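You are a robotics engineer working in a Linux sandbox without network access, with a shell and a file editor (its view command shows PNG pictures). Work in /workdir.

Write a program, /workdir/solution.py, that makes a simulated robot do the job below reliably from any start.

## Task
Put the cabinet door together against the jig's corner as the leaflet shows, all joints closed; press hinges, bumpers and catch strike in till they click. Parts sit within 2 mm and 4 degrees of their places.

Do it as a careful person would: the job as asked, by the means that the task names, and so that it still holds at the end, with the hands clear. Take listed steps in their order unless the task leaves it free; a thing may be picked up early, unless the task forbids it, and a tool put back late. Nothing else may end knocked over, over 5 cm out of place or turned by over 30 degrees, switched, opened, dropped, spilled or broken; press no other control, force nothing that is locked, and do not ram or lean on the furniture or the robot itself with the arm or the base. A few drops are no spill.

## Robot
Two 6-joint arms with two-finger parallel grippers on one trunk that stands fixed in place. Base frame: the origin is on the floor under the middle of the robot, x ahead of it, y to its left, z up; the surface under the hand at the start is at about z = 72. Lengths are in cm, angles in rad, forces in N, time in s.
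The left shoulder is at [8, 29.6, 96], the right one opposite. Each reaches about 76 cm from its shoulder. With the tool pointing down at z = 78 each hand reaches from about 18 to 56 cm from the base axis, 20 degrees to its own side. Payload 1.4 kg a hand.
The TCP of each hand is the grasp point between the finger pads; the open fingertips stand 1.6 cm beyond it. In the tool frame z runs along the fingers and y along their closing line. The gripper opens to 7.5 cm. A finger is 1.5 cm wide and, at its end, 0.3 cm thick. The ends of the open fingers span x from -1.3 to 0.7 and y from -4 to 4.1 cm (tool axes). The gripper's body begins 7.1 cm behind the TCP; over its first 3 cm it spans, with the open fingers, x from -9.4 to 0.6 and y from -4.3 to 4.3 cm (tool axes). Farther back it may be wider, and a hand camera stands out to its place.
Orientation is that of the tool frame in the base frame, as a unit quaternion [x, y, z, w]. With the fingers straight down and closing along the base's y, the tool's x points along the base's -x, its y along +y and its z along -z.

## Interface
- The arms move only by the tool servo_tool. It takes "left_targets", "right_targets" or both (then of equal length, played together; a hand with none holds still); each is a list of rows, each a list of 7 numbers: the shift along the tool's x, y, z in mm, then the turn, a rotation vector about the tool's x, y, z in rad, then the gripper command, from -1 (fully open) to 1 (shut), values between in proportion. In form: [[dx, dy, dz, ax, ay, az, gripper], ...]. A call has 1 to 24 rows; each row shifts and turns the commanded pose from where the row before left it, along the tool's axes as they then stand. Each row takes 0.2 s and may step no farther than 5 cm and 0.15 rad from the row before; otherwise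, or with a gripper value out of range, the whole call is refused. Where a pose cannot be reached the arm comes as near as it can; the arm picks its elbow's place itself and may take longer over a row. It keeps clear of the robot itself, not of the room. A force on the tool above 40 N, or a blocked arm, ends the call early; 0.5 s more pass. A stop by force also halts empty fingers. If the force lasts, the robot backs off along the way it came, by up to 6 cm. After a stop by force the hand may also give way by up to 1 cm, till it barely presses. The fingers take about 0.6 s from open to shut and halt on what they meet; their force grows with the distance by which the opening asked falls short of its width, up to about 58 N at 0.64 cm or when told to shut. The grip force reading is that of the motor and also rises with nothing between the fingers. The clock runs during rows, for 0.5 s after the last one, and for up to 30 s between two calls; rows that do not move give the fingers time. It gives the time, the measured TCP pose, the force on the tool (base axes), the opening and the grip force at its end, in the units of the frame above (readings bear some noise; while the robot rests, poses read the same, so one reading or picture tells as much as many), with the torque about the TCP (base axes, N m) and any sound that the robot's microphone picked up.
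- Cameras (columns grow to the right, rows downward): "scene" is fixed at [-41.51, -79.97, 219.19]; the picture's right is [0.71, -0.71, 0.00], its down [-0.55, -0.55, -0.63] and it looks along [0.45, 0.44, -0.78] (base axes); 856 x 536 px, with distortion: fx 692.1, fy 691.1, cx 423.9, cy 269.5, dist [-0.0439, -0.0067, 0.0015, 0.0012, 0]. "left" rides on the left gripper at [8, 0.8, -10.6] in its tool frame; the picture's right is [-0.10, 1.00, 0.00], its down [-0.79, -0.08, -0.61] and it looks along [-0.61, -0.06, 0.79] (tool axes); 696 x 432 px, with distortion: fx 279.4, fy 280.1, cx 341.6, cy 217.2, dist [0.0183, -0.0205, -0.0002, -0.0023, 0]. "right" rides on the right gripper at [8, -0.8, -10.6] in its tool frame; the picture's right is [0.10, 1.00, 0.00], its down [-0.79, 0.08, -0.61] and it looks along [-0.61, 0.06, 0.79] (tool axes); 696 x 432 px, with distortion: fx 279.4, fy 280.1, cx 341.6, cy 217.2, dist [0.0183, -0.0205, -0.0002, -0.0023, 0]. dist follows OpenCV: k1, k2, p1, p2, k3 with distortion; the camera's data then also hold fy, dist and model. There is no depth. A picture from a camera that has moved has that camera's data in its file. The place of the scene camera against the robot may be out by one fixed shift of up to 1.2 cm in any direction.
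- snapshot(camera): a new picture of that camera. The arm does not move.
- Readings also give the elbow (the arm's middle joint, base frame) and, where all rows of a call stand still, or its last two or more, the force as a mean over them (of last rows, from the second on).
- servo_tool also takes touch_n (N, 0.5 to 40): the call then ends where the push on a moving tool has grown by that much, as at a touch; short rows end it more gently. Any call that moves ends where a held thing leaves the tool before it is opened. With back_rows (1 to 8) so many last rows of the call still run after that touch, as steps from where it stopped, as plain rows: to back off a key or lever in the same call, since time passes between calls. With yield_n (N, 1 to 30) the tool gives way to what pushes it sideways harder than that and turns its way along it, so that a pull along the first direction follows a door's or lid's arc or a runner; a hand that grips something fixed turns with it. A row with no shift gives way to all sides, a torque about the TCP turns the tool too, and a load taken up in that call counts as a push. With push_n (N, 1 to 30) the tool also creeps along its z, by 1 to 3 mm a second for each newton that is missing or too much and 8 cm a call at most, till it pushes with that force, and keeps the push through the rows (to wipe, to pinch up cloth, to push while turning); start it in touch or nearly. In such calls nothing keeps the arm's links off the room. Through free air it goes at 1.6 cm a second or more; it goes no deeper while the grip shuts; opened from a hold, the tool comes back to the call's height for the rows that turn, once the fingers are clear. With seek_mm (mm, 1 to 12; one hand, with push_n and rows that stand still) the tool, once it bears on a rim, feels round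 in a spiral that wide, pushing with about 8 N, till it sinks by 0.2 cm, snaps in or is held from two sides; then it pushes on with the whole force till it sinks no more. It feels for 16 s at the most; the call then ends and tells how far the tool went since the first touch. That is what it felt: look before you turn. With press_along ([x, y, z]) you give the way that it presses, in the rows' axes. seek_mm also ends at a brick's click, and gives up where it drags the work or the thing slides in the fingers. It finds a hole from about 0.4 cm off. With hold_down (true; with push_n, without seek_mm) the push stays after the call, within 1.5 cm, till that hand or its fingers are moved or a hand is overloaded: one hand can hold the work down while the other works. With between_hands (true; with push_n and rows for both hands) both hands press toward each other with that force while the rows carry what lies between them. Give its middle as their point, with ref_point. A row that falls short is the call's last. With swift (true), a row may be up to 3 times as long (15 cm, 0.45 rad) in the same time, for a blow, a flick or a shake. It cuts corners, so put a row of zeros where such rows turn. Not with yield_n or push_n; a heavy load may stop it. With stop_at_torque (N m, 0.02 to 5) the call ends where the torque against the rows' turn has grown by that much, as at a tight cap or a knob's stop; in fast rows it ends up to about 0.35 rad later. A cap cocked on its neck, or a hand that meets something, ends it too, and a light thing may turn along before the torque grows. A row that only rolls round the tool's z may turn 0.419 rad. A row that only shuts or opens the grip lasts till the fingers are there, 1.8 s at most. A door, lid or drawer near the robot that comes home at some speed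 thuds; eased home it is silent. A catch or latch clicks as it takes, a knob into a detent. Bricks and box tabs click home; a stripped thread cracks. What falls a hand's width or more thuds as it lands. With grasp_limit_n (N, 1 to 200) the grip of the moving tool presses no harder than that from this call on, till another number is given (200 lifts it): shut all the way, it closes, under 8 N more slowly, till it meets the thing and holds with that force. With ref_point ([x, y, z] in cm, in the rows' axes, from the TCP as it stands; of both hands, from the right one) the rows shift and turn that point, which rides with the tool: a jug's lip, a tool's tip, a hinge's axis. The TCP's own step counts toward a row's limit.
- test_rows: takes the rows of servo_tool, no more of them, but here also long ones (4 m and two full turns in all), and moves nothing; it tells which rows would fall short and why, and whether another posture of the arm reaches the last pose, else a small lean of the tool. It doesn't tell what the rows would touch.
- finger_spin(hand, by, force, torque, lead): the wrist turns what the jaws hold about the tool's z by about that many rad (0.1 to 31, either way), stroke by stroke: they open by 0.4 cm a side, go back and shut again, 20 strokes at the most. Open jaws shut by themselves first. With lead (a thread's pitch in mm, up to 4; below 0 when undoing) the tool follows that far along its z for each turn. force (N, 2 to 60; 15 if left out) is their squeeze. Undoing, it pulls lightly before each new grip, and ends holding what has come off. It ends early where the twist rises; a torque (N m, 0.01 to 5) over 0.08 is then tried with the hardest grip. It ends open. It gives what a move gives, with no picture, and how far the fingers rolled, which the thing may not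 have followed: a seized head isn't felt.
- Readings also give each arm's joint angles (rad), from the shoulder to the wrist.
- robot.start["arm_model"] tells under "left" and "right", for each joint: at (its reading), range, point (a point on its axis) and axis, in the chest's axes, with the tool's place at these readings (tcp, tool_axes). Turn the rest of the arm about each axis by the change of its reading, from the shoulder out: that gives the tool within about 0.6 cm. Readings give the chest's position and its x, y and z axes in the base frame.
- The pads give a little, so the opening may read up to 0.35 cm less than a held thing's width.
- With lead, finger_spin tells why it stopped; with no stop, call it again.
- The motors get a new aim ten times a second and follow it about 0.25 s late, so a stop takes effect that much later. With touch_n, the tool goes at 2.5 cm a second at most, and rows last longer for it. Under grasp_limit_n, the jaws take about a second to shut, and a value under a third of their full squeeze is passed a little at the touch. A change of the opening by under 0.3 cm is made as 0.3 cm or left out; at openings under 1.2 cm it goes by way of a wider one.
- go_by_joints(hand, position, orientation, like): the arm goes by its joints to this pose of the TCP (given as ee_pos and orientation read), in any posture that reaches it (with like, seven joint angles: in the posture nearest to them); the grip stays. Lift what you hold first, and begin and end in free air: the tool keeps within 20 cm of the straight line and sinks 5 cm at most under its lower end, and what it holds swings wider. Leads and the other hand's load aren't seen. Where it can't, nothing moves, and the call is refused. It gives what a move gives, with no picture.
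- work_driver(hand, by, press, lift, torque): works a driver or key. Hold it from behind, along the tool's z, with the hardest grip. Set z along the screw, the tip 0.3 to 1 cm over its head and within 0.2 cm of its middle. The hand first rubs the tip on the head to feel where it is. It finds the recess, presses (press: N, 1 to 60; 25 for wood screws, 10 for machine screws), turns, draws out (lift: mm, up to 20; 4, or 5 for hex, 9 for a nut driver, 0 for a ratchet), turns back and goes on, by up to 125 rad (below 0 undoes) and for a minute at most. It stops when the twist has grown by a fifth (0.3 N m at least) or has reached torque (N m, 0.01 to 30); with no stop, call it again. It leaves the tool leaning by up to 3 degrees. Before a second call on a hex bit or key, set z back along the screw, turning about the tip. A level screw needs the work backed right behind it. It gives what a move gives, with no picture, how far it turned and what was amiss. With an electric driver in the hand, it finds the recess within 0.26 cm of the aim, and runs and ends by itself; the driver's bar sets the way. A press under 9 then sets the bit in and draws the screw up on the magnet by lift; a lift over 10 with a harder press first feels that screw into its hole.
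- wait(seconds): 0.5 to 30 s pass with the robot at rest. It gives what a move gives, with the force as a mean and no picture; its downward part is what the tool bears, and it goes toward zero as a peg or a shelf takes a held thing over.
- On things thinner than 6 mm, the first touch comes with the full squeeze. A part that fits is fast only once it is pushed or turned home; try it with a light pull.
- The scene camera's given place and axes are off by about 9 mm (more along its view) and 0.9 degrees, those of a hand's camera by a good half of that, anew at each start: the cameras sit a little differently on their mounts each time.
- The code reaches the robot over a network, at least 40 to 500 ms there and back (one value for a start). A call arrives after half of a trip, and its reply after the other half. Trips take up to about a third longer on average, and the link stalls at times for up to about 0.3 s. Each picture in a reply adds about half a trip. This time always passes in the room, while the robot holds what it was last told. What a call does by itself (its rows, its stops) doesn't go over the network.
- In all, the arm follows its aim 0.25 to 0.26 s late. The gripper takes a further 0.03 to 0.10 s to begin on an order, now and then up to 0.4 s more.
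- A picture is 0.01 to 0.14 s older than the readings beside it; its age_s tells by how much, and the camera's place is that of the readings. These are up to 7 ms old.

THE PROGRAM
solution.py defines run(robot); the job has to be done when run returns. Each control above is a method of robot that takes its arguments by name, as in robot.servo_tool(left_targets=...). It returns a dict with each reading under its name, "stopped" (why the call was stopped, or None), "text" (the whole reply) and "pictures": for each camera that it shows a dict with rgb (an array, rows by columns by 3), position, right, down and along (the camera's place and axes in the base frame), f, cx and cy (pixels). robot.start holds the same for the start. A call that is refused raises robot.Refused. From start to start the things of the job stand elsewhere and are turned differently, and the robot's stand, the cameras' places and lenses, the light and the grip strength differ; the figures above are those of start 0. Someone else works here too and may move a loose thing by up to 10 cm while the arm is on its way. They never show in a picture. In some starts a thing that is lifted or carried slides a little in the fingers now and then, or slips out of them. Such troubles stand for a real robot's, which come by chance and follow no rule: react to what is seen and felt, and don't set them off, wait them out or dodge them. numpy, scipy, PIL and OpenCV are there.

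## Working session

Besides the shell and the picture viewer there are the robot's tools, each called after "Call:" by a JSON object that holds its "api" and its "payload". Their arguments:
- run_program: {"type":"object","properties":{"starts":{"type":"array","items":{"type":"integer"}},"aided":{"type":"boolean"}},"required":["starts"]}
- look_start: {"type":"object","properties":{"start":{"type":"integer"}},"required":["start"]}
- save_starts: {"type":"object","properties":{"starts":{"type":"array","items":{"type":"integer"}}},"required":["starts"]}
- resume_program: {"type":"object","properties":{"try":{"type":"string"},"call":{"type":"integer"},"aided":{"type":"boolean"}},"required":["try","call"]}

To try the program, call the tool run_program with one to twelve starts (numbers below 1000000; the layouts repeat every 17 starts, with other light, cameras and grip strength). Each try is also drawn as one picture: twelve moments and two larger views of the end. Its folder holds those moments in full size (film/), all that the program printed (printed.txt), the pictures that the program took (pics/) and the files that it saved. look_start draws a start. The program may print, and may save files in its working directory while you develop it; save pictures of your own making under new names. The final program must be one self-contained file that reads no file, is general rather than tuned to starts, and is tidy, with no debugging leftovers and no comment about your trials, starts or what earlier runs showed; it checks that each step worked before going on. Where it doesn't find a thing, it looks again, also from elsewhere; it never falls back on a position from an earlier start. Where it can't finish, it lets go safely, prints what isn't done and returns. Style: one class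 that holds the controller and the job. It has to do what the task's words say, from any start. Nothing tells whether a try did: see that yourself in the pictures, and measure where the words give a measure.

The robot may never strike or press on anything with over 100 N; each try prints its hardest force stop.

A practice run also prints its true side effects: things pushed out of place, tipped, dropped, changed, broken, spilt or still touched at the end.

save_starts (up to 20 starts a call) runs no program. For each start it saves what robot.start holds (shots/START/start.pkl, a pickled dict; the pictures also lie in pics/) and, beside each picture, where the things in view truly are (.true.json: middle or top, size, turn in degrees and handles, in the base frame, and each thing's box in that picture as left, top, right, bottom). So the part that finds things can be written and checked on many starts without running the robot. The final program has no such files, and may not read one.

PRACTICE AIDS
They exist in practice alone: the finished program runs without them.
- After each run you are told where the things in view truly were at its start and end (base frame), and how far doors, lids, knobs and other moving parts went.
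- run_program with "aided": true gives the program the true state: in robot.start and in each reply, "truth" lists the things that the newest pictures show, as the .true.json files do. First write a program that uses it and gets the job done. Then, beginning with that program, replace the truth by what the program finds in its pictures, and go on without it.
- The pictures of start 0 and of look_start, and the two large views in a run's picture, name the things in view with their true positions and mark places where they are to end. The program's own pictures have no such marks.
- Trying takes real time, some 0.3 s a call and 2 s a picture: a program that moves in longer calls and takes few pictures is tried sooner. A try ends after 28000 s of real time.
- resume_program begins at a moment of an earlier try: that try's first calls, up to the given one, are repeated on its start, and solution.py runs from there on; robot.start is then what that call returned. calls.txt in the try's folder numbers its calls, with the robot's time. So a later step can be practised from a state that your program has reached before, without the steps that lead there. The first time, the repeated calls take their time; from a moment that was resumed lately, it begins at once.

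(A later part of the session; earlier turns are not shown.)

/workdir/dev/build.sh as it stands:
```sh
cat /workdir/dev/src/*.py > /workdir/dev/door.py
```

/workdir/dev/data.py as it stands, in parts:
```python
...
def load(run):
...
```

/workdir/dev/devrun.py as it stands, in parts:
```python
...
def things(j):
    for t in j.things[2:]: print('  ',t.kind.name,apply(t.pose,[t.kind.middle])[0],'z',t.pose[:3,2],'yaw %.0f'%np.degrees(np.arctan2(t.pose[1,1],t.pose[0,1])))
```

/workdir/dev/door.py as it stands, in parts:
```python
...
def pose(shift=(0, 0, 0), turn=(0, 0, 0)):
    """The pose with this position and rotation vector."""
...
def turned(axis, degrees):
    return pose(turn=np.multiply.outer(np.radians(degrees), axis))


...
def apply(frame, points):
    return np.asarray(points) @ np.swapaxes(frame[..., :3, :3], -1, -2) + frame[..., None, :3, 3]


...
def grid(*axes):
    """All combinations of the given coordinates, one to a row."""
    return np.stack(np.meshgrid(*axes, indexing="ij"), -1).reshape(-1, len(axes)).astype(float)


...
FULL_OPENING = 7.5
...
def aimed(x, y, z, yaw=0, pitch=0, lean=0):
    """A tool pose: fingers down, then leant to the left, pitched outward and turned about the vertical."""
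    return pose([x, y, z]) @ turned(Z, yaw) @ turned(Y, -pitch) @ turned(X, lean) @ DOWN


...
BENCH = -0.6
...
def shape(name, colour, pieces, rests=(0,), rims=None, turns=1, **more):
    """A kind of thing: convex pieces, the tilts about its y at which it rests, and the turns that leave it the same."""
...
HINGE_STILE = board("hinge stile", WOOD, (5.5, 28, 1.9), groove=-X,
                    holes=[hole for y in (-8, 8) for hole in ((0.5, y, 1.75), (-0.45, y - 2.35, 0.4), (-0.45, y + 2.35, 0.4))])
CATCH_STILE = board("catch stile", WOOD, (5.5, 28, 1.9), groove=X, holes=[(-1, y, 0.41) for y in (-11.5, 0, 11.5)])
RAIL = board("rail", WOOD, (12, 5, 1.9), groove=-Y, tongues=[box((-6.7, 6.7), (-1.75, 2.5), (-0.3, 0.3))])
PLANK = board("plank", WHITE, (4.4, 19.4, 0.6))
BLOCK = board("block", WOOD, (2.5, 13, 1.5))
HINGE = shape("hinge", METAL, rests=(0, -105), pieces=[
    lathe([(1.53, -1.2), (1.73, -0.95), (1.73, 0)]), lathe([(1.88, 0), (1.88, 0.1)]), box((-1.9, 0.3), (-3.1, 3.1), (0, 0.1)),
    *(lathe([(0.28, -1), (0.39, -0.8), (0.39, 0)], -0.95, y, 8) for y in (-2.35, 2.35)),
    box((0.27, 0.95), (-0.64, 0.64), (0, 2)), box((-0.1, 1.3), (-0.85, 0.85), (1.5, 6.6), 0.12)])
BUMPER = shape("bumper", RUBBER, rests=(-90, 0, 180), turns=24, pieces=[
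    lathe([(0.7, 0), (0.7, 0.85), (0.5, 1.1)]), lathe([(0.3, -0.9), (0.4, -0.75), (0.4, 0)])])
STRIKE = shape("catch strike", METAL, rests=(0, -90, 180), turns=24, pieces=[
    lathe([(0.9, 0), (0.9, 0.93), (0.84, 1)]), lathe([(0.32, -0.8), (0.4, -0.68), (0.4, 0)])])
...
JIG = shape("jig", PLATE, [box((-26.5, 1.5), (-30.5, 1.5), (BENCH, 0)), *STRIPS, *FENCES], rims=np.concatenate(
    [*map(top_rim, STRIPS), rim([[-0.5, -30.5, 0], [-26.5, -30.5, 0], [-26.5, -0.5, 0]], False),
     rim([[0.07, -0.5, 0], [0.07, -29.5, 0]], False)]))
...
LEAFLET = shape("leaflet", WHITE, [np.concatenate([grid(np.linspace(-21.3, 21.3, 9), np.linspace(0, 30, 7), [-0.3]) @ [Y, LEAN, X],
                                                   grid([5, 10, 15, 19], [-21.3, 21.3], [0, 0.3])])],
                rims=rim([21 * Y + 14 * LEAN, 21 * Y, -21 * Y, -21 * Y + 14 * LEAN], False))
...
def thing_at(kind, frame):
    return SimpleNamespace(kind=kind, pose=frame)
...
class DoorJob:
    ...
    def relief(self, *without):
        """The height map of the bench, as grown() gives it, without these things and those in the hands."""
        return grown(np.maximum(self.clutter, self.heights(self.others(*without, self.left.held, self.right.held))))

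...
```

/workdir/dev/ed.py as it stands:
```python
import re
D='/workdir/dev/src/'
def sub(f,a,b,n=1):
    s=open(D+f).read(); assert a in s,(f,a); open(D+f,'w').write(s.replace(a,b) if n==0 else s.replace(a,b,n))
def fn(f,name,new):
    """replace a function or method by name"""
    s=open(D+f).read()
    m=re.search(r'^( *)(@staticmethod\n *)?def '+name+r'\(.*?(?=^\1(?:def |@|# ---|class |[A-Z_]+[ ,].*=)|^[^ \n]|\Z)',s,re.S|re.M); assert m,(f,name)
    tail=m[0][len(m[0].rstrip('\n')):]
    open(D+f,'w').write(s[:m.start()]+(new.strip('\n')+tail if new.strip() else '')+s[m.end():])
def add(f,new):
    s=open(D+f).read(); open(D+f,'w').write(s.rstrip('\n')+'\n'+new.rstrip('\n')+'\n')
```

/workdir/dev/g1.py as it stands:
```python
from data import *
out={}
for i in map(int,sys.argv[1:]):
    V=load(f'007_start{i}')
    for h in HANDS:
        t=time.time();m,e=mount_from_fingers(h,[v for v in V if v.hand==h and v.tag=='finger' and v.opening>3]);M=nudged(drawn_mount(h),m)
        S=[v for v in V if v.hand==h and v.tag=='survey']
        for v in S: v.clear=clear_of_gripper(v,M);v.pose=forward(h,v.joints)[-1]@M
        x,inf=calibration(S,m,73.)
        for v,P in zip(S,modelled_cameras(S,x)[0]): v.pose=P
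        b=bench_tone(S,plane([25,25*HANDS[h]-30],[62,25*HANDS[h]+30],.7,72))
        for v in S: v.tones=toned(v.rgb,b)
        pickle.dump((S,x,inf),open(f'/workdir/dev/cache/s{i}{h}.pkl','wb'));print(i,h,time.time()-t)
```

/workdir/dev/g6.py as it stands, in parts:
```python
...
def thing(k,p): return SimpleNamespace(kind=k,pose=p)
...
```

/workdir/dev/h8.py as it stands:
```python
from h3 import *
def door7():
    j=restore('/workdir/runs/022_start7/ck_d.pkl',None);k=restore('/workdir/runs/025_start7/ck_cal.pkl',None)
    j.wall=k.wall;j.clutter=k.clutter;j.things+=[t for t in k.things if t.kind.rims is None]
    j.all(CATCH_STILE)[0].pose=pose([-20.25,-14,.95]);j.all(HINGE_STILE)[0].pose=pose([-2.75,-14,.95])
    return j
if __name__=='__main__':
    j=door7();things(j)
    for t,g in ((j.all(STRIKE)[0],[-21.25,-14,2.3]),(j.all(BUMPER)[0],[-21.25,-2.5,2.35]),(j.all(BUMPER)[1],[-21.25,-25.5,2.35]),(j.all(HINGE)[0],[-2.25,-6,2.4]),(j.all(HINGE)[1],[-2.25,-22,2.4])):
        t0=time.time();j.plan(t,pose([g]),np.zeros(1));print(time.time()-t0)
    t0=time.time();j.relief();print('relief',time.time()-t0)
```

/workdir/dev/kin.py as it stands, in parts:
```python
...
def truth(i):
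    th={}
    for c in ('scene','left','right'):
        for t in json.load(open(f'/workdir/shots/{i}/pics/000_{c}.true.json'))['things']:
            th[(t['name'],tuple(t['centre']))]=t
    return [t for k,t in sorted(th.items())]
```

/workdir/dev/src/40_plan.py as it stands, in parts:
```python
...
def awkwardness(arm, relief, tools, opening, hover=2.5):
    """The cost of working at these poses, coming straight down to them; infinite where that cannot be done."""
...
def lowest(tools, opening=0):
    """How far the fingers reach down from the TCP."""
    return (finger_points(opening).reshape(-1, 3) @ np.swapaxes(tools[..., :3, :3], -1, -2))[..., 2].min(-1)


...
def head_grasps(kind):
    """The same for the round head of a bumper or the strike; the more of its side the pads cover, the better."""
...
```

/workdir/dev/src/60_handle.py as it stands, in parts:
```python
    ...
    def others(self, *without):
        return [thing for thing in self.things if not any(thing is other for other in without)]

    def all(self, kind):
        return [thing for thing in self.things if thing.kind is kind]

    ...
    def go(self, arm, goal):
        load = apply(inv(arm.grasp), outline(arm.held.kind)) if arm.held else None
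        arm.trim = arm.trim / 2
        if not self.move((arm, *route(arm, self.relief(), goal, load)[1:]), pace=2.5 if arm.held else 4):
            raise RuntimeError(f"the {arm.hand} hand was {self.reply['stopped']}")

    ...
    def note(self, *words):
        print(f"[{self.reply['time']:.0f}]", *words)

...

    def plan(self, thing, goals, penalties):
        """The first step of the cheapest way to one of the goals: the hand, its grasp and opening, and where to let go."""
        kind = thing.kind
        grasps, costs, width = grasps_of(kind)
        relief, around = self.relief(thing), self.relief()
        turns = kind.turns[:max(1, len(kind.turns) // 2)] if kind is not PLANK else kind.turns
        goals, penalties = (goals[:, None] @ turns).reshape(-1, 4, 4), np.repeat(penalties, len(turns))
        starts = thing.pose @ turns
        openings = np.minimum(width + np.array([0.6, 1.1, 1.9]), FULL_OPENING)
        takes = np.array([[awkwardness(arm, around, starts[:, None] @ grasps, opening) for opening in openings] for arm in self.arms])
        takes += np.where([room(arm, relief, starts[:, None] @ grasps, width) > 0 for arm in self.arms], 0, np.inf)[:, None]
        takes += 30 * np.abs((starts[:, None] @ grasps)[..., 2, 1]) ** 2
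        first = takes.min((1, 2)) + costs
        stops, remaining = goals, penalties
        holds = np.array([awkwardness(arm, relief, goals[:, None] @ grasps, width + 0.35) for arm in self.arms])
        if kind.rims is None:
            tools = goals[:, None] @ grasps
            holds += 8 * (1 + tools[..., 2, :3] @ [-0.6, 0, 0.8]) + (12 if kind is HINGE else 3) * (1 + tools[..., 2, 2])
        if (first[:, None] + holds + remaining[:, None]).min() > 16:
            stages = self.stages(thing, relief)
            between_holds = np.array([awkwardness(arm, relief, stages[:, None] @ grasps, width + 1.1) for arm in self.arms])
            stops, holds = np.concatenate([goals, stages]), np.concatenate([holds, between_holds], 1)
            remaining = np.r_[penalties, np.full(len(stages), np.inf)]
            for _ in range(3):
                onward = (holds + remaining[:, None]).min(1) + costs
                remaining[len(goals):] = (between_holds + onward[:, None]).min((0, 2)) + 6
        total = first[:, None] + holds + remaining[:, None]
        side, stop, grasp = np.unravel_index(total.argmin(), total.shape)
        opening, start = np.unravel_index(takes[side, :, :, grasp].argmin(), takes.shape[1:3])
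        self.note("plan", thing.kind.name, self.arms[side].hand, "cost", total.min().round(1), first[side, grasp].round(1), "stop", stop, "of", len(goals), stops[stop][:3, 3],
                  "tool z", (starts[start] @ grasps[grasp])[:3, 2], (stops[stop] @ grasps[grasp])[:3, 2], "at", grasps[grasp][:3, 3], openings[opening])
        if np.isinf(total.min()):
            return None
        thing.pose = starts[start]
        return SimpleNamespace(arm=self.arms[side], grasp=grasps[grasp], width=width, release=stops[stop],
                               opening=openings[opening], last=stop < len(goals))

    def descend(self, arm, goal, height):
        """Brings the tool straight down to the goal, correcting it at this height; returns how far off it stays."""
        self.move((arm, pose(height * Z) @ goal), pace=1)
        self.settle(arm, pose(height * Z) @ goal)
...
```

View /workdir/start0/pics/000_scene.png

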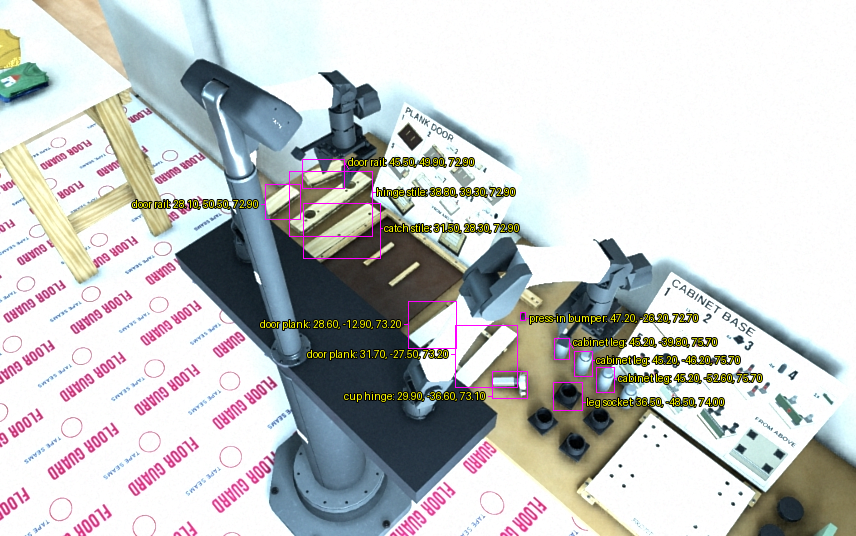

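```bash
cd /workdir/dev; cat lay.py; cat h2.py h3.py; cat view.py; python3 -c "
import pickle,numpy as np
np.set_printoptions(precision=1,suppress=True)
L=pickle.load(open('lay.pkl','rb'))
for i in range(17):
    print(i, '; '.join(f'{n[-7:]} {c} {y:.0f} {t}' for n,c,y,t in L[i] if any(k in n for k in ('cup','bumper','strike'))))
"; ls ../shots/0; ls ../shots/0/pics; python3 -c "
import json
d=json.load(open('/workdir/shots/0/pics/'+sorted(__import__('os').listdir('/workdir/shots/0/pics'))[2]));print(json.dumps(d)[:1500])"
```

```text
from kin import *
import collections
print(json.load(open('/workdir/shots/0/pics/000_scene.true.json'))['things'][:3])
for i in range(17):
    th={}
    for k in (i,i+17):
        for t in truth(k): th[(t['name'],tuple(np.round(t['centre'],0)))]=t
    d=collections.defaultdict(list)
    for (n,c),t in sorted(th.items()):
        if n in('cabinet leg','leg socket','cabinet base panel') : 
            if n=='cabinet leg' and 'leg' not in d: d['leg'].append('%.0f,%.0f'%tuple(t['centre'][:2]))
            continue
        d[n].append('(%.0f,%.0f,%.1f|%s)'%(*t['centre'],','.join(str(int(round(v))) for k,v in t.items() if k in('turn','yaw_deg','tilt_deg','yaw','tilt','turn_deg') and np.isscalar(v))))
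    print(i,'; '.join(n.split()[-1 if 'stile' not in n else 0]+('St' if 'stile' in n else '')+' '+''.join(v) for n,v in d.items()))
from devrun import *
from view import grid as show
def kind_of(n): return KINDS[n.replace('cup ','').replace('press-in ','').replace('door ','')]
def crop(v,c,r=5,size=200):
    sp=pixels(v,apply(inv(v.pose),[c]))[0];s=r*v.lens[0,0]/length(v.pose[:3,3]-c)
    M=np.array([[-s*2/size,0,sp[0]+s],[0,-s*2/size,sp[1]+s]],np.float32)
    return cv2.warpAffine(v.rgb,M,(size,size),flags=cv2.INTER_CUBIC|cv2.WARP_INVERSE_MAP),M
def data(s,run='023'):
    j=restore(f'/workdir/runs/{run}_start{s}/ck_cal.pkl',None);sweep,close=undump(f'/workdir/runs/{run}_start{s}/looks.pkl');return j,sweep,close
if __name__=='__main__':
    ims=[]
    for s in (17,18,20,25,28,29):
        j,sweep,close=data(s)
        for n,c,y,t,V in close:
            if 'rail' not in n: ims+=[crop(v,c,5.5 if 'hinge' in n else 3,150)[0] for v in V]
    show(ims,10)
from h2 import *
from data import draw
FR={HINGE.name:loose(.6,.3,5,10),BUMPER.name:loose(.5,.1,0,15),STRIKE.name:loose(.5,.1,0,0)}
def drawfit(v,k,f,c,r,size=150):
    im,M=crop(v,c,r,size);Mi=cv2.invertAffineTransform(M)
    e=silhouette(v,k.pieces,inv(v.pose)@f);sp,ok=project(v,apply(f,e[:,0]))
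    im=np.clip(im.astype(float)*(70/max(np.median(im),25)),0,255).astype(np.uint8)
    for p in sp[ok]@Mi[:,:2].T+Mi[:,2]: cv2.circle(im,tuple(np.round(p).astype(int)),1,(255,0,0),-1)
    return im
if __name__=='__main__':
  ims=[]
  for s in (17,18,20,25,28,29):
    j,sweep,close=data(s)
    for n,c,y,t,V in close:
        if 'rail' in n: continue
        k=kind_of(n);lev=0 if -26.5<c[0]<1.5 and c[1]>-30.5 else BENCH;t0=time.time()
        P=proposals(k,V,c[:2]-4,c[:2]+4,lev,j.things,2)
        G=[g@fl for g in P[:1] for fl in [np.eye(4)]]
        f,sc=judged(k,G,V,FR[k.name],.5)
        mid=apply(f,[(k.points.min(0)+k.points.max(0))/2])[0]
        print(s,n,'sc %.2f ov %.2f'%(sc,overlap(k,f,V)),mid-c,'z',f[:3,2],'y %.0f'%np.degrees(np.arctan2(f[1,1],f[0,1])),'truth',y,t,'%.1fs'%(time.time()-t0))
        ims+=[drawfit(v,k,f,c,5.5 if 'hinge' in n else 3) for v in V]
  show(ims,10)
import cv2,numpy as np,pickle
def grid(ims,nc,s=1,out='/workdir/v/a.png',flip=False,labels=None):
    ims=[np.ascontiguousarray((im[::-1,::-1] if flip else im)[:,:,::-1] if im.ndim==3 else np.dstack([im[::-1,::-1] if flip else im]*3)) for im in ims]
    if s!=1: ims=[cv2.resize(im,None,fx=s,fy=s,interpolation=cv2.INTER_AREA if s<1 else cv2.INTER_CUBIC) for im in ims]
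    H=max(im.shape[0] for im in ims);W=max(im.shape[1] for im in ims)
    ims=[cv2.copyMakeBorder(im,0,H-im.shape[0],0,W-im.shape[1],0) for im in ims]
    if labels is not None:
        for im,l in zip(ims,labels): cv2.putText(im,str(l),(4,16),0,.5,(0,255,255),1)
    while len(ims)%nc: ims.append(np.zeros_like(ims[0]))
    cv2.imwrite(out,np.vstack([np.hstack(ims[j:j+nc]) for j in range(0,len(ims),nc)]))
def lg(r): return pickle.load(open(f'/workdir/runs/{r}/log.pkl','rb'))
0  strike [  4.  -60.6   0.3] -87 0; bumper [ -0.1 -37.    0.1] 46 90; bumper [  0.9 -50.    0.1] 37 90
1  strike [ 15.7 -50.    0.3] -58 0; bumper [ -6.9 -63.6   0.1] 82 90; bumper [ -5.1 -17.6   0.7] 81 90
2  strike [ -2.1 -16.1   0.9] -102 0; bumper [ -6.5 -27.2   0.7] -131 90; bumper [ 17.6 -39.5   0.1] 70 90
3  strike [ 12.6 -42.2   0.3] -67 0; bumper [-13.8 -22.    0.7] 150 90; bumper [ -2.  -54.8   0.1] 161 90
4  strike [ -9.4 -30.    0.9] -56 0; bumper [-16.6 -22.9   0.7] 141 90; bumper [ 17.1 -38.4   0.1] -149 90
5 bumper [ -5.9 -16.8   0.7] -69 90; bumper [  0.6 -44.9   0.1] 165 90
6  strike [-18.1 -16.1   0.9] -2 0; bumper [  0.1 -51.8   0.1] -100 90; bumper [ 12.1 -35.9   0.1] -6 90
7  strike [  0.  -42.    0.3] -115 0; bumper [-12.6 -58.1   0.1] -24 90; bumper [ 13.9 -45.4   0.1] -179 90
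8  strike [ -8.1 -16.7   0.9] 124 0; bumper [ -1.  -46.2   0.1] -133 90; bumper [ 12.9 -41.    0.1] 43 90
9  strike [ 15.9 -49.    0.3] -62 0; bumper [ -3.6 -11.1   0.7] -167 90; bumper [ 16.7 -44.    0.1] -122 90
10  strike [  1.8 -41.9   0.3] 46 0; bumper [ -7.6 -25.4   0.7] 174 90; bumper [  3.4 -56.    0.1] 166 90
11  strike [-5.2 -7.5  0.9] -163 0; bumper [ -0.6 -13.1   0.7] -127 90; bumper [ 15.4 -53.7   0.1] -53 90
12  strike [ -7.1 -17.9   0.9] 123 0; bumper [ -1.  -54.2   0.1] -73 90; bumper [ -0.9 -33.    0.1] 89 90
13  strike [ -7.9 -64.2   0.3] 73 0; bumper [  4.9 -57.6   0.1] -99 90; bumper [  9.  -42.2   0.1] -141 90
14  strike [  0.4 -45.8   0.3] -156 0; bumper [-13.  -14.    0.7] -80 90; bumper [ -2.4 -18.4   0.7] -125 90
15  strike [ -1.6 -41.1   0.3] 100 0; bumper [-17.  -16.9   0.7] -112 90; bumper [  2.6 -35.8   0.1] -46 90
16  strike [ -7.1 -25.5   0.9] -160 0; bumper [-17.1 -60.6   0.1] -22 90; bumper [ -2.5 -42.4   0.1] -41 90
pics
start.pkl
000_left.json
000_left.png
000_left.true.json
000_right.json
000_right.png
000_right.true.json
000_scene.json
000_scene.png
000_scene.true.json
{"time_s": 0.0, "things": [{"name": "hinge stile", "centre": [38.8, 39.3, 72.9], "size": [28.0, 5.5, 1.9], "yaw": 3.0, "tilt": 0, "foot_top_z": [72.0, 73.9], "box": [431, 3, 503, 212]}, {"name": "catch stile", "centre": [31.5, 28.3, 72.9], "size": [28.0, 5.5, 1.9], "yaw": 0.0, "tilt": 0, "foot_top_z": [72.0, 73.9], "box": [342, -86, 406, 190]}, {"name": "door rail", "centre": [28.1, 50.5, 72.9], "size": [5.0, 13.4, 1.9], "yaw": -85.0, "tilt": 0, "foot_top_z": [72.0, 73.9], "box": [532, -52, 631, 102]}, {"name": "door rail", "centre": [45.5, 49.9, 72.9], "size": [5.0, 13.4, 1.9], "yaw": -103.0, "tilt": 0, "foot_top_z": [72.0, 73.9], "box": [486, 128, 569, 215]}, {"name":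 "door plank", "centre": [28.6, -12.9, 73.2], "size": [19.4, 4.4, 0.6], "yaw": -4.0, "tilt": 0, "foot_top_z": [72.9, 73.5], "box": [-36, -11, 100, 166]}, {"name": "door plank", "centre": [30.5, -19.7, 73.2], "size": [19.4, 4.4, 0.6], "yaw": 0.0, "tilt": 0, "foot_top_z": [72.9, 73.5], "box": [-67, 18, 69, 181]}, {"name": "door plank", "centre": [31.7, -27.5, 73.2], "size": [19.4, 4.4, 0.6], "yaw": 4.0, "tilt": 0, "foot_top_z": [72.9, 73.5], "box": [-87, 39, 32, 193]}, {"name": "cup hinge", "centre": [29.9, -36.6, 73.1], "size": [6.2, 3.8, 7.8], "yaw": -143.0, "tilt": 105, "foot_top_z": [70.3, 76.0], "box": [-86, 98, -53, 160]}, {"name": "cup hinge", "centre": [61.8, -20.2, 73.1], "size": [6.2, 3.8, 7.8], "yaw": 139.0, "tilt": 105, "foot_top_z": [70.3, 76.0], "box": [97, 255, 137, 285]}, {"name": "press-in bumper
```

```bash
cd /workdir/dev; python3 -c "
import pickle,numpy as np
np.set_printoptions(precision=1,suppress=True)
L=pickle.load(open('lay.pkl','rb'))
for i in (0,7): print(i, L[i])
for i in range(17):
    print(i, '; '.join(f'{c} {y:.0f} {t}' for n,c,y,t in L[i] if n=='hinge'), len(L[i]), sorted(set(n for n,*_ in L[i])))
"; grep -l "lay.pkl" *.py; grep -n "lay.pkl" -B12 g1.py | head -60
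```

```text
0 [('catch stile', array([-14.9,   4.4,   0.3]), 0.0, 0), ('catch strike', array([  4. , -60.6,   0.3]), -87.0, 0), ('hinge', array([-16.5, -60.5,   0.5]), -143.0, 105), ('hinge', array([ 15.4, -44. ,   0.5]), 139.0, 105), ('plank', array([-17.8, -36.8,   0.6]), -4.0, 0), ('plank', array([-15.9, -43.5,   0.6]), 0.0, 0), ('plank', array([-14.7, -51.4,   0.6]), 4.0, 0), ('rail', array([-18.2,  26.6,   0.3]), -85.0, 0), ('rail', array([-0.9, 26. ,  0.3]), -103.0, 0), ('hinge stile', array([-7.6, 15.4,  0.3]), 3.0, 0), ('bumper', array([ -0.1, -37. ,   0.1]), 46.0, 90), ('bumper', array([  0.9, -50. ,   0.1]), 37.0, 90)]
7 [('catch stile', array([-13.9,   7.3,   0.3]), -179.0, 0), ('catch strike', array([  0. , -42. ,   0.3]), -115.0, 0), ('hinge', array([  0.8, -49.1,   0.5]), 18.0, 105), ('hinge', array([  7.9, -59. ,   0.5]), 178.0, 105), ('plank', array([-18.1, -50.5,   0.6]), -4.0, 0), ('plank', array([-17.4, -35.5,   0.6]), 4.0, 0), ('plank', array([-15.6, -42.8,   0.6]), 4.0, 0), ('rail', array([-21.2,  25.8,   0.3]), -101.0, 0), ('rail', array([ 2.6, 27.8,  0.3]), -90.0, 0), ('hinge stile', array([-10.8,  17. ,   0.3]), -1.0, 0), ('bumper', array([-12.6, -58.1,   0.1]), -24.0, 90), ('bumper', array([ 13.9, -45.4,   0.1]), -179.0, 90)]
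0 [-16.5 -60.5   0.5] -143 105; [ 15.4 -44.    0.5] 139 105 12 ['bumper', 'catch stile', 'catch strike', 'hinge', 'hinge stile', 'plank', 'rail']
1 [ -2.6 -39.5   3.3] -89 0; [ -1.5 -52.8   0.5] -153 105 12 ['bumper', 'catch stile', 'catch strike', 'hinge', 'hinge stile', 'plank', 'rail']
2 [ -9.6 -58.8   0.5] -79 105; [ -0.4 -41.7   0.5] -28 105 12 ['bumper', 'catch stile', 'catch strike', 'hinge', 'hinge stile', 'plank', 'rail']
3 [-11.1 -59.1   0.5] -87 105; [ 14.4 -56.6   0.5] -41 105 12 ['bumper', 'catch stile', 'catch strike', 'hinge', 'hinge stile', 'plank', 'rail']
4 [-16.8 -59.6   0.5] 81 105; [  7.8 -57.2   0.5] -97 105 12 ['bumper', 'catch stile', 'catch strike', 'hinge', 'hinge stile', 'plank', 'rail']
5 [  6.2 -59.8   0.5] -86 105; [ 10.4 -45.    0.5] -161 105 11 ['bumper', 'catch stile', 'hinge', 'hinge stile', 'plank', 'rail']
6 [  7.2 -57.2   0.5] 157 105; [ 13.9 -59.9   0.5] 62 105 12 ['bumper', 'catch stile', 'catch strike', 'hinge', 'hinge stile', 'plank', 'rail']
7 [  0.8 -49.1   0.5] 18 105; [  7.9 -59.    0.5] 178 105 12 ['bumper', 'catch stile', 'catch strike', 'hinge', 'hinge stile', 'plank', 'rail']
8 [-22.5 -61.9   0.5] 158 105; [ 11.6 -51.4   1.1] -109 93 12 ['bumper', 'catch stile', 'catch strike', 'hinge', 'hinge stile', 'plank', 'rail']
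9 [-11.6 -60.2   0.5] 96 105; [ 11.2 -56.5   0.5] -107 105 12 ['bumper', 'catch stile', 'catch strike', 'hinge', 'hinge stile', 'plank', 'rail']
10 [ -9.5 -61.9   0.5] -10 105; [ 10.6 -48.7   0.5] -151 105 12 ['bumper', 'catch stile', 'catch strike', 'hinge', 'hinge stile', 'plank', 'rail']
11 [  6.1 -53.2   0.5] 109 105; [ 16.5 -46.    0.5] 101 105 12 ['bumper', 'catch stile', 'catch strike', 'hinge', 'hinge stile', 'plank', 'rail']
12 [  9.1 -35.8   0.7] -149 103; [ 10.6 -53.9   0.5] -175 105 12 ['bumper', 'catch stile', 'catch strike', 'hinge', 'hinge stile', 'plank', 'rail']
13 [  0.  -43.    0.5] 23 105; [ 13.7 -54.5   0.5] -54 105 12 ['bumper', 'catch stile', 'catch strike', 'hinge', 'hinge stile', 'plank', 'rail']
14 [ 12.7 -40.2   0.5] -112 105; [ 14.6 -49.8   0.5] -140 105 12 ['bumper', 'catch stile', 'catch strike', 'hinge', 'hinge stile', 'plank', 'rail']
15 [-15.1 -61.5   0.5] -151 105; [ 15.1 -52.8   0.5] -69 105 12 ['bumper', 'catch stile', 'catch strike', 'hinge', 'hinge stile', 'plank', 'rail']
16 [ -0.4 -54.4   0.5] 121 105; [ 16.1 -39.2   0.5] -12 105 12 ['bumper', 'catch stile', 'catch strike', 'hinge', 'hinge stile', 'plank', 'rail']
devrun.py
```

```bash
cd /workdir/dev; grep -n "def truth" -A12 kin.py; python3 -c "
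from kin import *
for i in range(17):
    th={}
    for k in (i,i+17):
        for t in truth(k): th[(t['name'],tuple(np.round(t['centre'],0)))]=t
    if i==0: print(set(n for n,c in th))
    L=pickle.load(open('lay.pkl','rb'))[i]
    hs=[t for (n,c),t in th.items() if n=='hinge stile'][0]; cs=[t for (n,c),t in th.items() if n=='catch stile'][0]
    l=[r for r in L if r[0]=='hinge stile'][0];l2=[r for r in L if r[0]=='catch stile'][0]
    print(i,np.round(np.array(hs['centre'])-l[1],1),np.round(np.array(cs['centre'])-l2[1],1),hs['yaw']-l[2], [(n[:7],np.round(np.array(t['centre'])-(np.array(hs['centre'])-l[1]),1).tolist()) for (n,c),t in th.items() if n in('cabinet leg',)][:2], [t['size'] for (n,c),t in th.items() if n in('cabinet leg','leg socket')][:1])
"; cat > /tmp/a.py <<E
import sys; sys.path.insert(0,'/workdir/dev')
from h8 import *
j=door7();print(j.wall,j.left.state[24:30],j.right.state[24:30],j.things[1].pose[:3,3])
im=np.clip((j.clutter+.6)*25,0,255).astype(np.uint8)
r=j.relief()[...,0];im2=np.clip((r+.6)*40,0,255).astype(np.uint8)
show([im[::-1,::-1],im2[::-1,::-1]],1)
E
python3 /tmp/a.py
```

```text
38:def truth(i):
39-    th={}
40-    for c in ('scene','left','right'):
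41-        for t in json.load(open(f'/workdir/shots/{i}/pics/000_{c}.true.json'))['things']:
42-            th[(t['name'],tuple(t['centre']))]=t
43-    return [t for k,t in sorted(th.items())]
{'leg socket', 'catch stile', 'door plank', 'press-in bumper', 'hinge stile', 'cabinet leg', 'door rail', 'catch strike', 'cup hinge'}
0 [46.4 23.8 72.6] [46.4 23.8 72.6] 0.0 [('cabinet', [-1.1, -76.4, 3.1]), ('cabinet', [-1.1, -70.1, 3.1])] [[3.2, 3.2, 7.4]]
1 [56.4 18.8 72.6] [56.4 18.8 72.6] 0.0 [('cabinet', [-1.1, -63.6, 3.1])] [[3.2, 3.2, 7.4]]
2 [56.4 18.8 72.6] [56.4 18.8 72.6] 0.0 [('cabinet', [-1.1, -63.6, 3.1])] [[3.2, 3.2, 7.4]]
3 [61.4 18.8 72.6] [61.4 18.8 72.6] 0.0 [('cabinet', [-1.1, -63.6, 3.1])] [[5.2, 5.2, 4.0]]
4 [51.4 13.8 72.6] [51.4 13.8 72.6] 0.0 [('cabinet', [-1.1, -70.0, 3.1]), ('cabinet', [-1.1, -63.6, 3.1])] [[3.2, 3.2, 7.4]]
5 [46.4 28.8 72.6] [46.4 28.8 72.6] 0.0 [('cabinet', [-1.1, -76.4, 3.1]), ('cabinet', [-1.1, -70.1, 3.1])] [[3.2, 3.2, 7.4]]
6 [46.4 13.8 72.6] [46.4 13.8 72.6] 0.0 [('cabinet', [-1.1, -63.6, 3.1])] [[3.2, 3.2, 7.4]]
7 [51.4 13.8 72.6] [51.4 13.8 72.6] 0.0 [] [[5.2, 5.2, 4.0]]
8 [51.4 28.8 72.6] [51.4 28.8 72.6] 0.0 [('cabinet', [-1.1, -76.4, 3.1]), ('cabinet', [-1.1, -70.1, 3.1])] [[5.2, 5.2, 4.0]]
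9 [51.4 28.8 72.6] [51.4 28.8 72.6] 0.0 [('cabinet', [-1.1, -63.6, 3.1])] [[3.2, 3.2, 7.4]]
10 [56.4 33.8 72.6] [56.4 33.8 72.6] 0.0 [] [[5.2, 5.2, 4.0]]
11 [46.4 33.8 72.6] [46.4 33.8 72.6] 0.0 [('cabinet', [-1.1, -63.6, 3.1]), ('cabinet', [-1.1, -76.4, 3.1])] [[3.2, 3.2, 7.4]]
12 [51.4 23.8 72.6] [51.4 23.8 72.6] 0.0 [('cabinet', [-1.1, -63.6, 3.1])] [[3.2, 3.2, 7.4]]
13 [51.4 23.8 72.6] [51.4 23.8 72.6] 0.0 [] [[5.2, 5.2, 4.0]]
14 [51.4 23.8 72.6] [51.4 23.8 72.6] 0.0 [('cabinet', [-1.1, -70.1, 3.1]), ('cabinet', [-1.1, -63.6, 3.1])] [[3.2, 3.2, 7.4]]
15 [51.4 33.8 72.6] [51.4 33.8 72.6] 0.0 [('cabinet', [-1.1, -76.4, 3.1]), ('cabinet', [-1.1, -70.1, 3.1])] [[3.2, 3.2, 7.4]]
16 [51.4 23.8 72.6] [51.4 23.8 72.6] 0.0 [('cabinet', [-1.1, -63.6, 3.1])] [[3.2, 3.2, 7.4]]
21.0 [-49.914 -14.056 -72.869  -0.001  -0.018  -0.002] [-51.113 -14.413 -72.739  -0.005  -0.009  -0.005] [  2.162 -11.507  -0.6  ]
```

View /workdir/v/a.png

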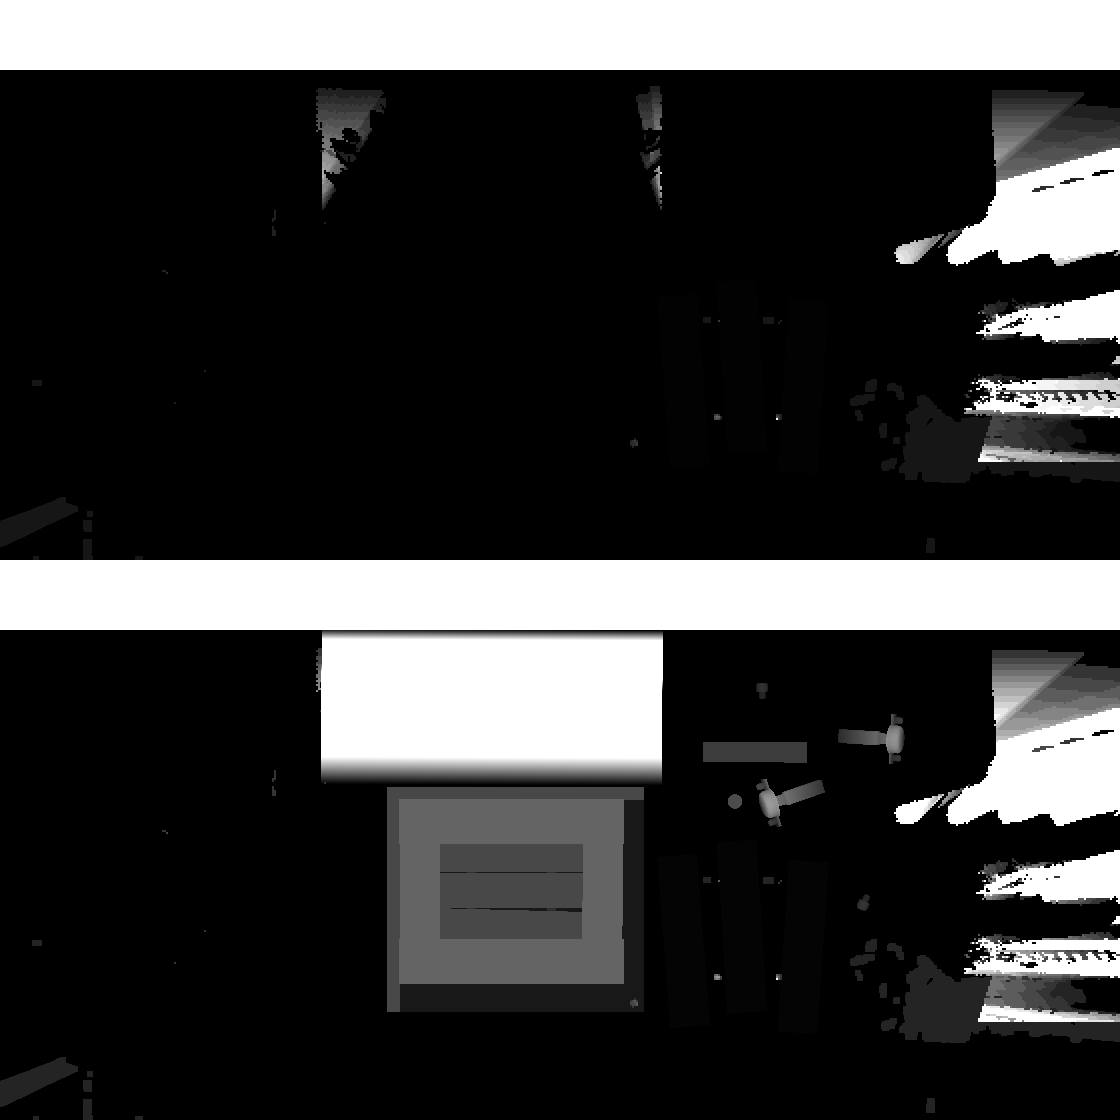

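```bash
cd /workdir/dev; rm -rf src_bak2; cp -r src src_bak2; cat > /tmp/e.py <<'E'
import sys; sys.path.insert(0,'/workdir/dev')
from ed import *
fn('40_plan.py','board_grasps','''
def board_grasps(kind):
    """Tool poses in a board's frame with the fingers on its long sides, what each costs, and the width between them."""
    depths, spans = ([0.7], [0, 1.5, 3, 8.4]) if kind is PLANK else ([0.62, 1.4], np.array([0, 0.15, 0.3]) * kind.half.max())
    flip, pitch, depth, shift = grid([0, 180], np.arange(-45, 56, 7.5), depths, np.unique([spans, np.negative(spans)])).T
    tools = aimed(0, 0, 0, flip, pitch)
    tools[:, 0, 3] = shift - apply(tools, [[-0.15, 0, 1.3]])[:, 0, 0]
    tools[:, 2, 3] = kind.half[2] - depth - lowest(tools)
    costs = np.abs(shift) / 3 + (pitch / 30) ** 2 / depth + 1 / depth
    return turned(Z, 0 if kind is RAIL else 90) @ tools, costs, 2 * kind.half[:2].min()
''')
fn('40_plan.py','hinge_grasps','''
def arm_grasps():
    """The same for the sides of a hinge's arm."""
    flip, pitch, height, depth = grid([0, 180], np.arange(-105, 106, 7.5), [3.2, 4.4, 5.4], [0.6, 1.1]).T
    tools = pose(0.6 * X + np.outer(height, Z)) @ aimed(0, 0, 0, flip, pitch) @ pose(np.outer(depth - 1.6, Z) + 0.2 * X)
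    return tools, np.abs(height - 4.2) / 2 + 1 / depth, 1.7


def end_grasps(middle, width, depth, headings):
    """The same with the fingers closing along a part's axis. They come from these headings, to this depth past the axis."""
    heading, flip = grid(headings, [0, 180]).T
    tools = pose(middle * Z) @ turned(Z, heading) @ turned(Y, -90) @ turned(Z, 90 + flip) @ pose([0.2, 0, depth - 1.6])
    return tools, np.full(len(tools), 4.0), width
''')
fn('40_plan.py','grasps_of','''
def grasps_of(kind):
    """The families of grasps for a kind of thing."""
    if kind is HINGE:
        return [arm_grasps(), end_grasps(-0.55, 1.3, -1, np.arange(-60, 61, 7.5))]
    if kind is BUMPER:
        return [head_grasps(kind), end_grasps(0.1, 2, 0.2, [0])]
    return [head_grasps(kind) if kind is STRIKE else board_grasps(kind)]
''')
E
python3 /tmp/e.py; sh build.sh
cat > p2.py <<'E'
from h8 import *
import copy
CORN=[(46.4,23.8),(56.4,18.8),(56.4,18.8),(61.4,18.8),(51.4,13.8),(46.4,28.8),(46.4,13.8),(51.4,13.8),(51.4,28.8),(51.4,28.8),(56.4,33.8),(46.4,33.8),(51.4,23.8),(51.4,23.8),(51.4,23.8),(51.4,33.8),(51.4,23.8)]
LAY=pickle.load(open('/workdir/dev/lay.pkl','rb'))
def hw_pose(n,c,y,t):
    if n=='hinge': k=HINGE; f=turned(Z,y+90)@k.rests[int(t>45)]
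    elif n=='bumper': k=BUMPER; f=turned(Z,y)@k.rests[0]
    else: k=STRIKE; f=k.rests[0]
    m=apply(f,[k.middle])[0]; lev=0 if -26.5<c[0]<1.5 and -30.5<c[1]<1.5 else BENCH
    return k,pose([c[0]-m[0],c[1]-m[1],lev])@f
def synth(i,door=True):
    j=door7(); j.things=[t for t in j.things if t.kind.rims is not None and t.kind is not BLOCK and (door or t.kind in (JIG,LEAFLET))]
    for a in j.arms: a.state[24:30]=[-CORN[i][0],-CORN[i][1],-72.6,0,0,0]
    for n,c,y,t in LAY[i]:
        if n in('hinge','bumper','catch strike'): j.things.append(thing_at(*hw_pose(n,c,y,t)))
        elif not door:
            k={'plank':PLANK,'rail':RAIL,'hinge stile':HINGE_STILE,'catch stile':CATCH_STILE}[n]
            j.things.append(thing_at(k,pose([c[0],c[1],c[2]+.05])@turned(Z,y+(0 if k is RAIL else 90))))
    return j
if __name__=='__main__':
    j=door7();things(j);print();things(synth(7))
E
python3 p2.py
```

```text
   hinge stile [ -2.75 -14.     0.95] z [0. 0. 1.] yaw 90
   catch stile [-20.25 -14.     0.95] z [0. 0. 1.] yaw 90
   rail [-11.413  -2.544   0.95 ] z [0. 0. 1.] yaw 90
   rail [-11.493 -25.407   0.95 ] z [0. 0. 1.] yaw -91
   plank [-16.035 -13.813   0.92 ] z [0. 0. 1.] yaw 89
   plank [-11.38  -13.998   0.92 ] z [0. 0. 1.] yaw 90
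   plank [ -6.844 -13.889   0.92 ] z [0. 0. 1.] yaw 90
   block [  5.923 -44.461   0.15 ] z [0. 0. 1.] yaw 90
   hinge [  7.705 -58.943   0.387] z [ 0.06   0.953 -0.296] yaw -3
   hinge [  0.438 -49.074   0.598] z [ 0.313 -0.904 -0.29 ] yaw -162
   bumper [-12.853 -58.103   0.035] z [-0.904  0.428  0.   ] yaw 65
   bumper [ 13.606 -45.331  -0.037] z [1.    0.022 0.   ] yaw -89
   catch strike [ -0.247 -41.953   0.413] z [0. 0. 1.] yaw 89

   hinge stile [ -2.75 -14.     0.95] z [0. 0. 1.] yaw 90
   catch stile [-20.25 -14.     0.95] z [0. 0. 1.] yaw 90
   rail [-11.413  -2.544   0.95 ] z [0. 0. 1.] yaw 90
   rail [-11.493 -25.407   0.95 ] z [0. 0. 1.] yaw -91
   plank [-16.035 -13.813   0.92 ] z [0. 0. 1.] yaw 89
   plank [-11.38  -13.998   0.92 ] z [0. 0. 1.] yaw 90
   plank [ -6.844 -13.889   0.92 ] z [0. 0. 1.] yaw 90
   catch strike [  0.05 -41.95   0.3 ] z [0. 0. 1.] yaw 90
   hinge [  0.75  -49.15    0.553] z [ 0.298 -0.919 -0.259] yaw -162
   hinge [  7.85  -58.95    0.553] z [ 0.034  0.965 -0.259] yaw -2
   bumper [-12.65 -58.05   0.1 ] z [-0.914  0.407  0.   ] yaw 66
   bumper [ 13.95 -45.35   0.1 ] z [1.    0.017 0.   ] yaw -89
```

```bash
cd /workdir/dev; cat > /tmp/e.py <<'E'
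import sys; sys.path.insert(0,'/workdir/dev')
from ed import *
sub('40_plan.py',"end_grasps(0.1, 2, 0.2, [0])","end_grasps(0.1, 2, 0.2, [0, 180])")
fn('60_handle.py','plan','''
    def plan(self, thing, goals, penalties):
        """The first step of the cheapest way to one of the goals: the hand, its grasp and opening, and where to let go."""
        kind, families = thing.kind, grasps_of(thing.kind)
        grasps, costs, widths = (np.concatenate(part) for part in zip(*(
            (tools, costs, np.full(len(tools), width)) for tools, costs, width in families)))
        relief, around = self.relief(thing), self.relief()

        def holding(frames, relief, spare):
            return np.array([np.concatenate([awkwardness(arm, relief, frames[:, None] @ tools, min(width + spare, FULL_OPENING))
                                             for tools, _, width in families], 1) for arm in self.arms])

        turns = kind.turns[:max(1, len(kind.turns) // 2)] if kind is not PLANK else kind.turns
        goals, penalties = (goals[:, None] @ turns).reshape(-1, 4, 4), np.repeat(penalties, len(turns))
        starts, spares = thing.pose @ turns, [0.6, 1.1, 1.9]
        takes = np.stack([holding(starts, around, spare) for spare in spares], 1)
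        takes += np.where(np.isinf(holding(starts, relief, 0)), np.inf, 30 * (starts[:, None] @ grasps)[..., 2, 1] ** 2)[:, None]
        first = takes.min((1, 2)) + costs
        stops, remaining, holds = goals, penalties, holding(goals, relief, 0.35)
        if kind.rims is None:
            tools = goals[:, None] @ grasps
            holds += 8 * (1 + tools[..., 2, :3] @ [-0.6, 0, 0.8]) + (12 if kind is HINGE else 3) * (1 + tools[..., 2, 2])
        if (first[:, None] + holds + remaining[:, None]).min() > 16:
            stages = self.stages(thing, relief)
            between_holds = holding(stages, relief, 1.1)
            stops, holds = np.concatenate([goals, stages]), np.concatenate([holds, between_holds], 1)
            remaining = np.r_[penalties, np.full(len(stages), np.inf)]
            for _ in range(3):
                onward = (holds + remaining[:, None]).min(1) + costs
                remaining[len(goals):] = (between_holds + onward[:, None]).min((0, 2)) + 6
        total = first[:, None] + holds + remaining[:, None]
        side, stop, grasp = np.unravel_index(total.argmin(), total.shape)
        spare, start = np.unravel_index(takes[side, :, :, grasp].argmin(), takes.shape[1:3])
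        self.note("plan", kind.name, self.arms[side].hand[0], "%.1f = %.1f+%.1f+%.1f+%.1f" % (total.min(), first[side, grasp] - costs[grasp], costs[grasp], holds[side, stop, grasp], remaining[stop]), "GOAL" if stop < len(goals) else "stage", stops[stop][:3, 3].round(1), stops[stop][2, 2].round(1),
                  "z", (starts[start] @ grasps[grasp])[:3, 2].round(2), (stops[stop] @ grasps[grasp])[:3, 2].round(2), "cam", (starts[start] @ grasps[grasp])[2, 0].round(1), (stops[stop] @ grasps[grasp])[2, 0].round(1), "w", widths[grasp], spares[spare])
        if np.isinf(total.min()):
            return None
        thing.pose = starts[start]
        return SimpleNamespace(arm=self.arms[side], grasp=grasps[grasp], width=widths[grasp], release=stops[stop],
                               opening=widths[grasp] + spares[spare], last=stop < len(goals))
''')
E
python3 /tmp/e.py; sh build.sh
cat > p3.py <<'E'
from p2 import *
G={STRIKE.name:[[-21.25,-14,2.3]],BUMPER.name:[[-21.25,-2.5,2.35],[-21.25,-25.5,2.35]],HINGE.name:[[-2.25,-6,2.4],[-2.25,-22,2.4]]}
DoorJob.note=lambda s,*w:print('  ',*w[1:])
for i in map(int,sys.argv[1:]):
    j=synth(i);print('layout',i,CORN[i])
    for t in j.things:
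        if t.kind.rims is None and -27<t.pose[0,3]<2 and t.pose[1,3]>-31: j.things=j.others(t)
    for k in (HINGE,STRIKE,BUMPER):
        for t,g in zip(j.all(k),G[k.name]):
            t0=time.time();print(k.name,t.pose[:3,3].round(1),t.pose[:3,2].round(1))
            for _ in range(4):
                s=j.plan(t,pose([g]),np.zeros(1))
                if s is None: break
                t.pose=s.release
                if s.last: break
E
time python3 p3.py 7
```

```text
layout 7 (51.4, 13.8)
hinge [ -0.1 -46.7   1.3] [ 0.3 -0.9 -0.3]
   hinge r 33.3 = 3.5+1.0+1.4+27.4 stage [ -1.5 -52.5   1.3] -0.3 z [-0.  0. -1.] [ 0. -0. -1.] cam -0.0 -0.0 w 1.7 1.9
   hinge r 21.4 = 4.9+2.3+2.5+11.8 stage [-21.5  17.5   0.6] 1.0 z [ 0.3  -0.53 -0.79] [-0.46  0.8  -0.38] cam 0.6 -0.9 w 1.7 1.1
   hinge l 6.4 = 1.3+1.5+3.6+0.0 GOAL [-2.2 -6.   2.4] 1.0 z [ 0.07 -0.11 -0.99] [ 0.13  0.   -0.99] cam -0.1 -0.1 w 1.7 1.9
hinge [  7.8 -61.6   1.3] [ 0.   1.  -0.3]
   hinge r 29.8 = 2.0+1.4+1.2+25.2 stage [ -1.5 -52.5   1.3] -0.3 z [-0.02 -0.71 -0.71] [-0.   -0.71 -0.71] cam -0.7 -0.7 w 1.7 1.9
   hinge r 19.2 = 3.7+2.3+1.4+11.9 stage [ -1.5 -52.5   0.6] 1.0 z [-0.   -0.71 -0.71] [-0.   -0.87 -0.5 ] cam -0.7 0.9 w 1.7 0.6
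   hinge r 6.6 = 2.0+1.0+3.6+0.0 GOAL [ -2.2 -22.    2.4] 1.0 z [ 0.    0.13 -0.99] [ 0.13  0.   -0.99] cam -0.1 -0.1 w 1.7 1.1
catch strike [  0.  -42.    0.2] [0. 0. 1.]
   catch strike r 3.4 = 1.2+0.4+1.8+0.0 GOAL [-21.2 -14.    2.3] 1.0 z [ 0.    0.38 -0.92] [-0.27  0.27 -0.92] cam 0.4 0.4 w 1.8 1.1
bumper [-12.6 -58.1   0.1] [-0.9  0.4  0. ]
   bumper r 14.4 = 1.9+1.1+2.1+9.2 stage [-16.5 -35.    0.4] 1.0 z [ 0.65 -0.29 -0.71] [ 0.    0.71 -0.71] cam -0.7 0.7 w 1.4 1.9
   bumper r 3.2 = 1.1+0.3+1.8+0.0 GOAL [-21.2  -2.5   2.4] 1.0 z [ 0.1  -0.37 -0.92] [-0.27  0.27 -0.92] cam 0.4 0.4 w 1.4 1.1
bumper [ 13.9 -45.4   0.1] [1. 0. 0.]
   bumper r 18.3 = 1.4+0.9+1.7+14.3 stage [-16.5   5.    0.1] 0.0 z [ 0.5   0.01 -0.87] [ 0.    0.5  -0.87] cam -0.5 -0.5 w 1.4 1.1
   bumper l 8.3 = 3.4+2.3+2.6+0.0 GOAL [-21.2 -25.5   2.4] 1.0 z [-0.   -0.71 -0.71] [-0.5  -0.5  -0.71] cam -0.7 0.7 w 1.4 0.6
real	0m25.024s
user	0m23.479s
sys	0m1.067s
```

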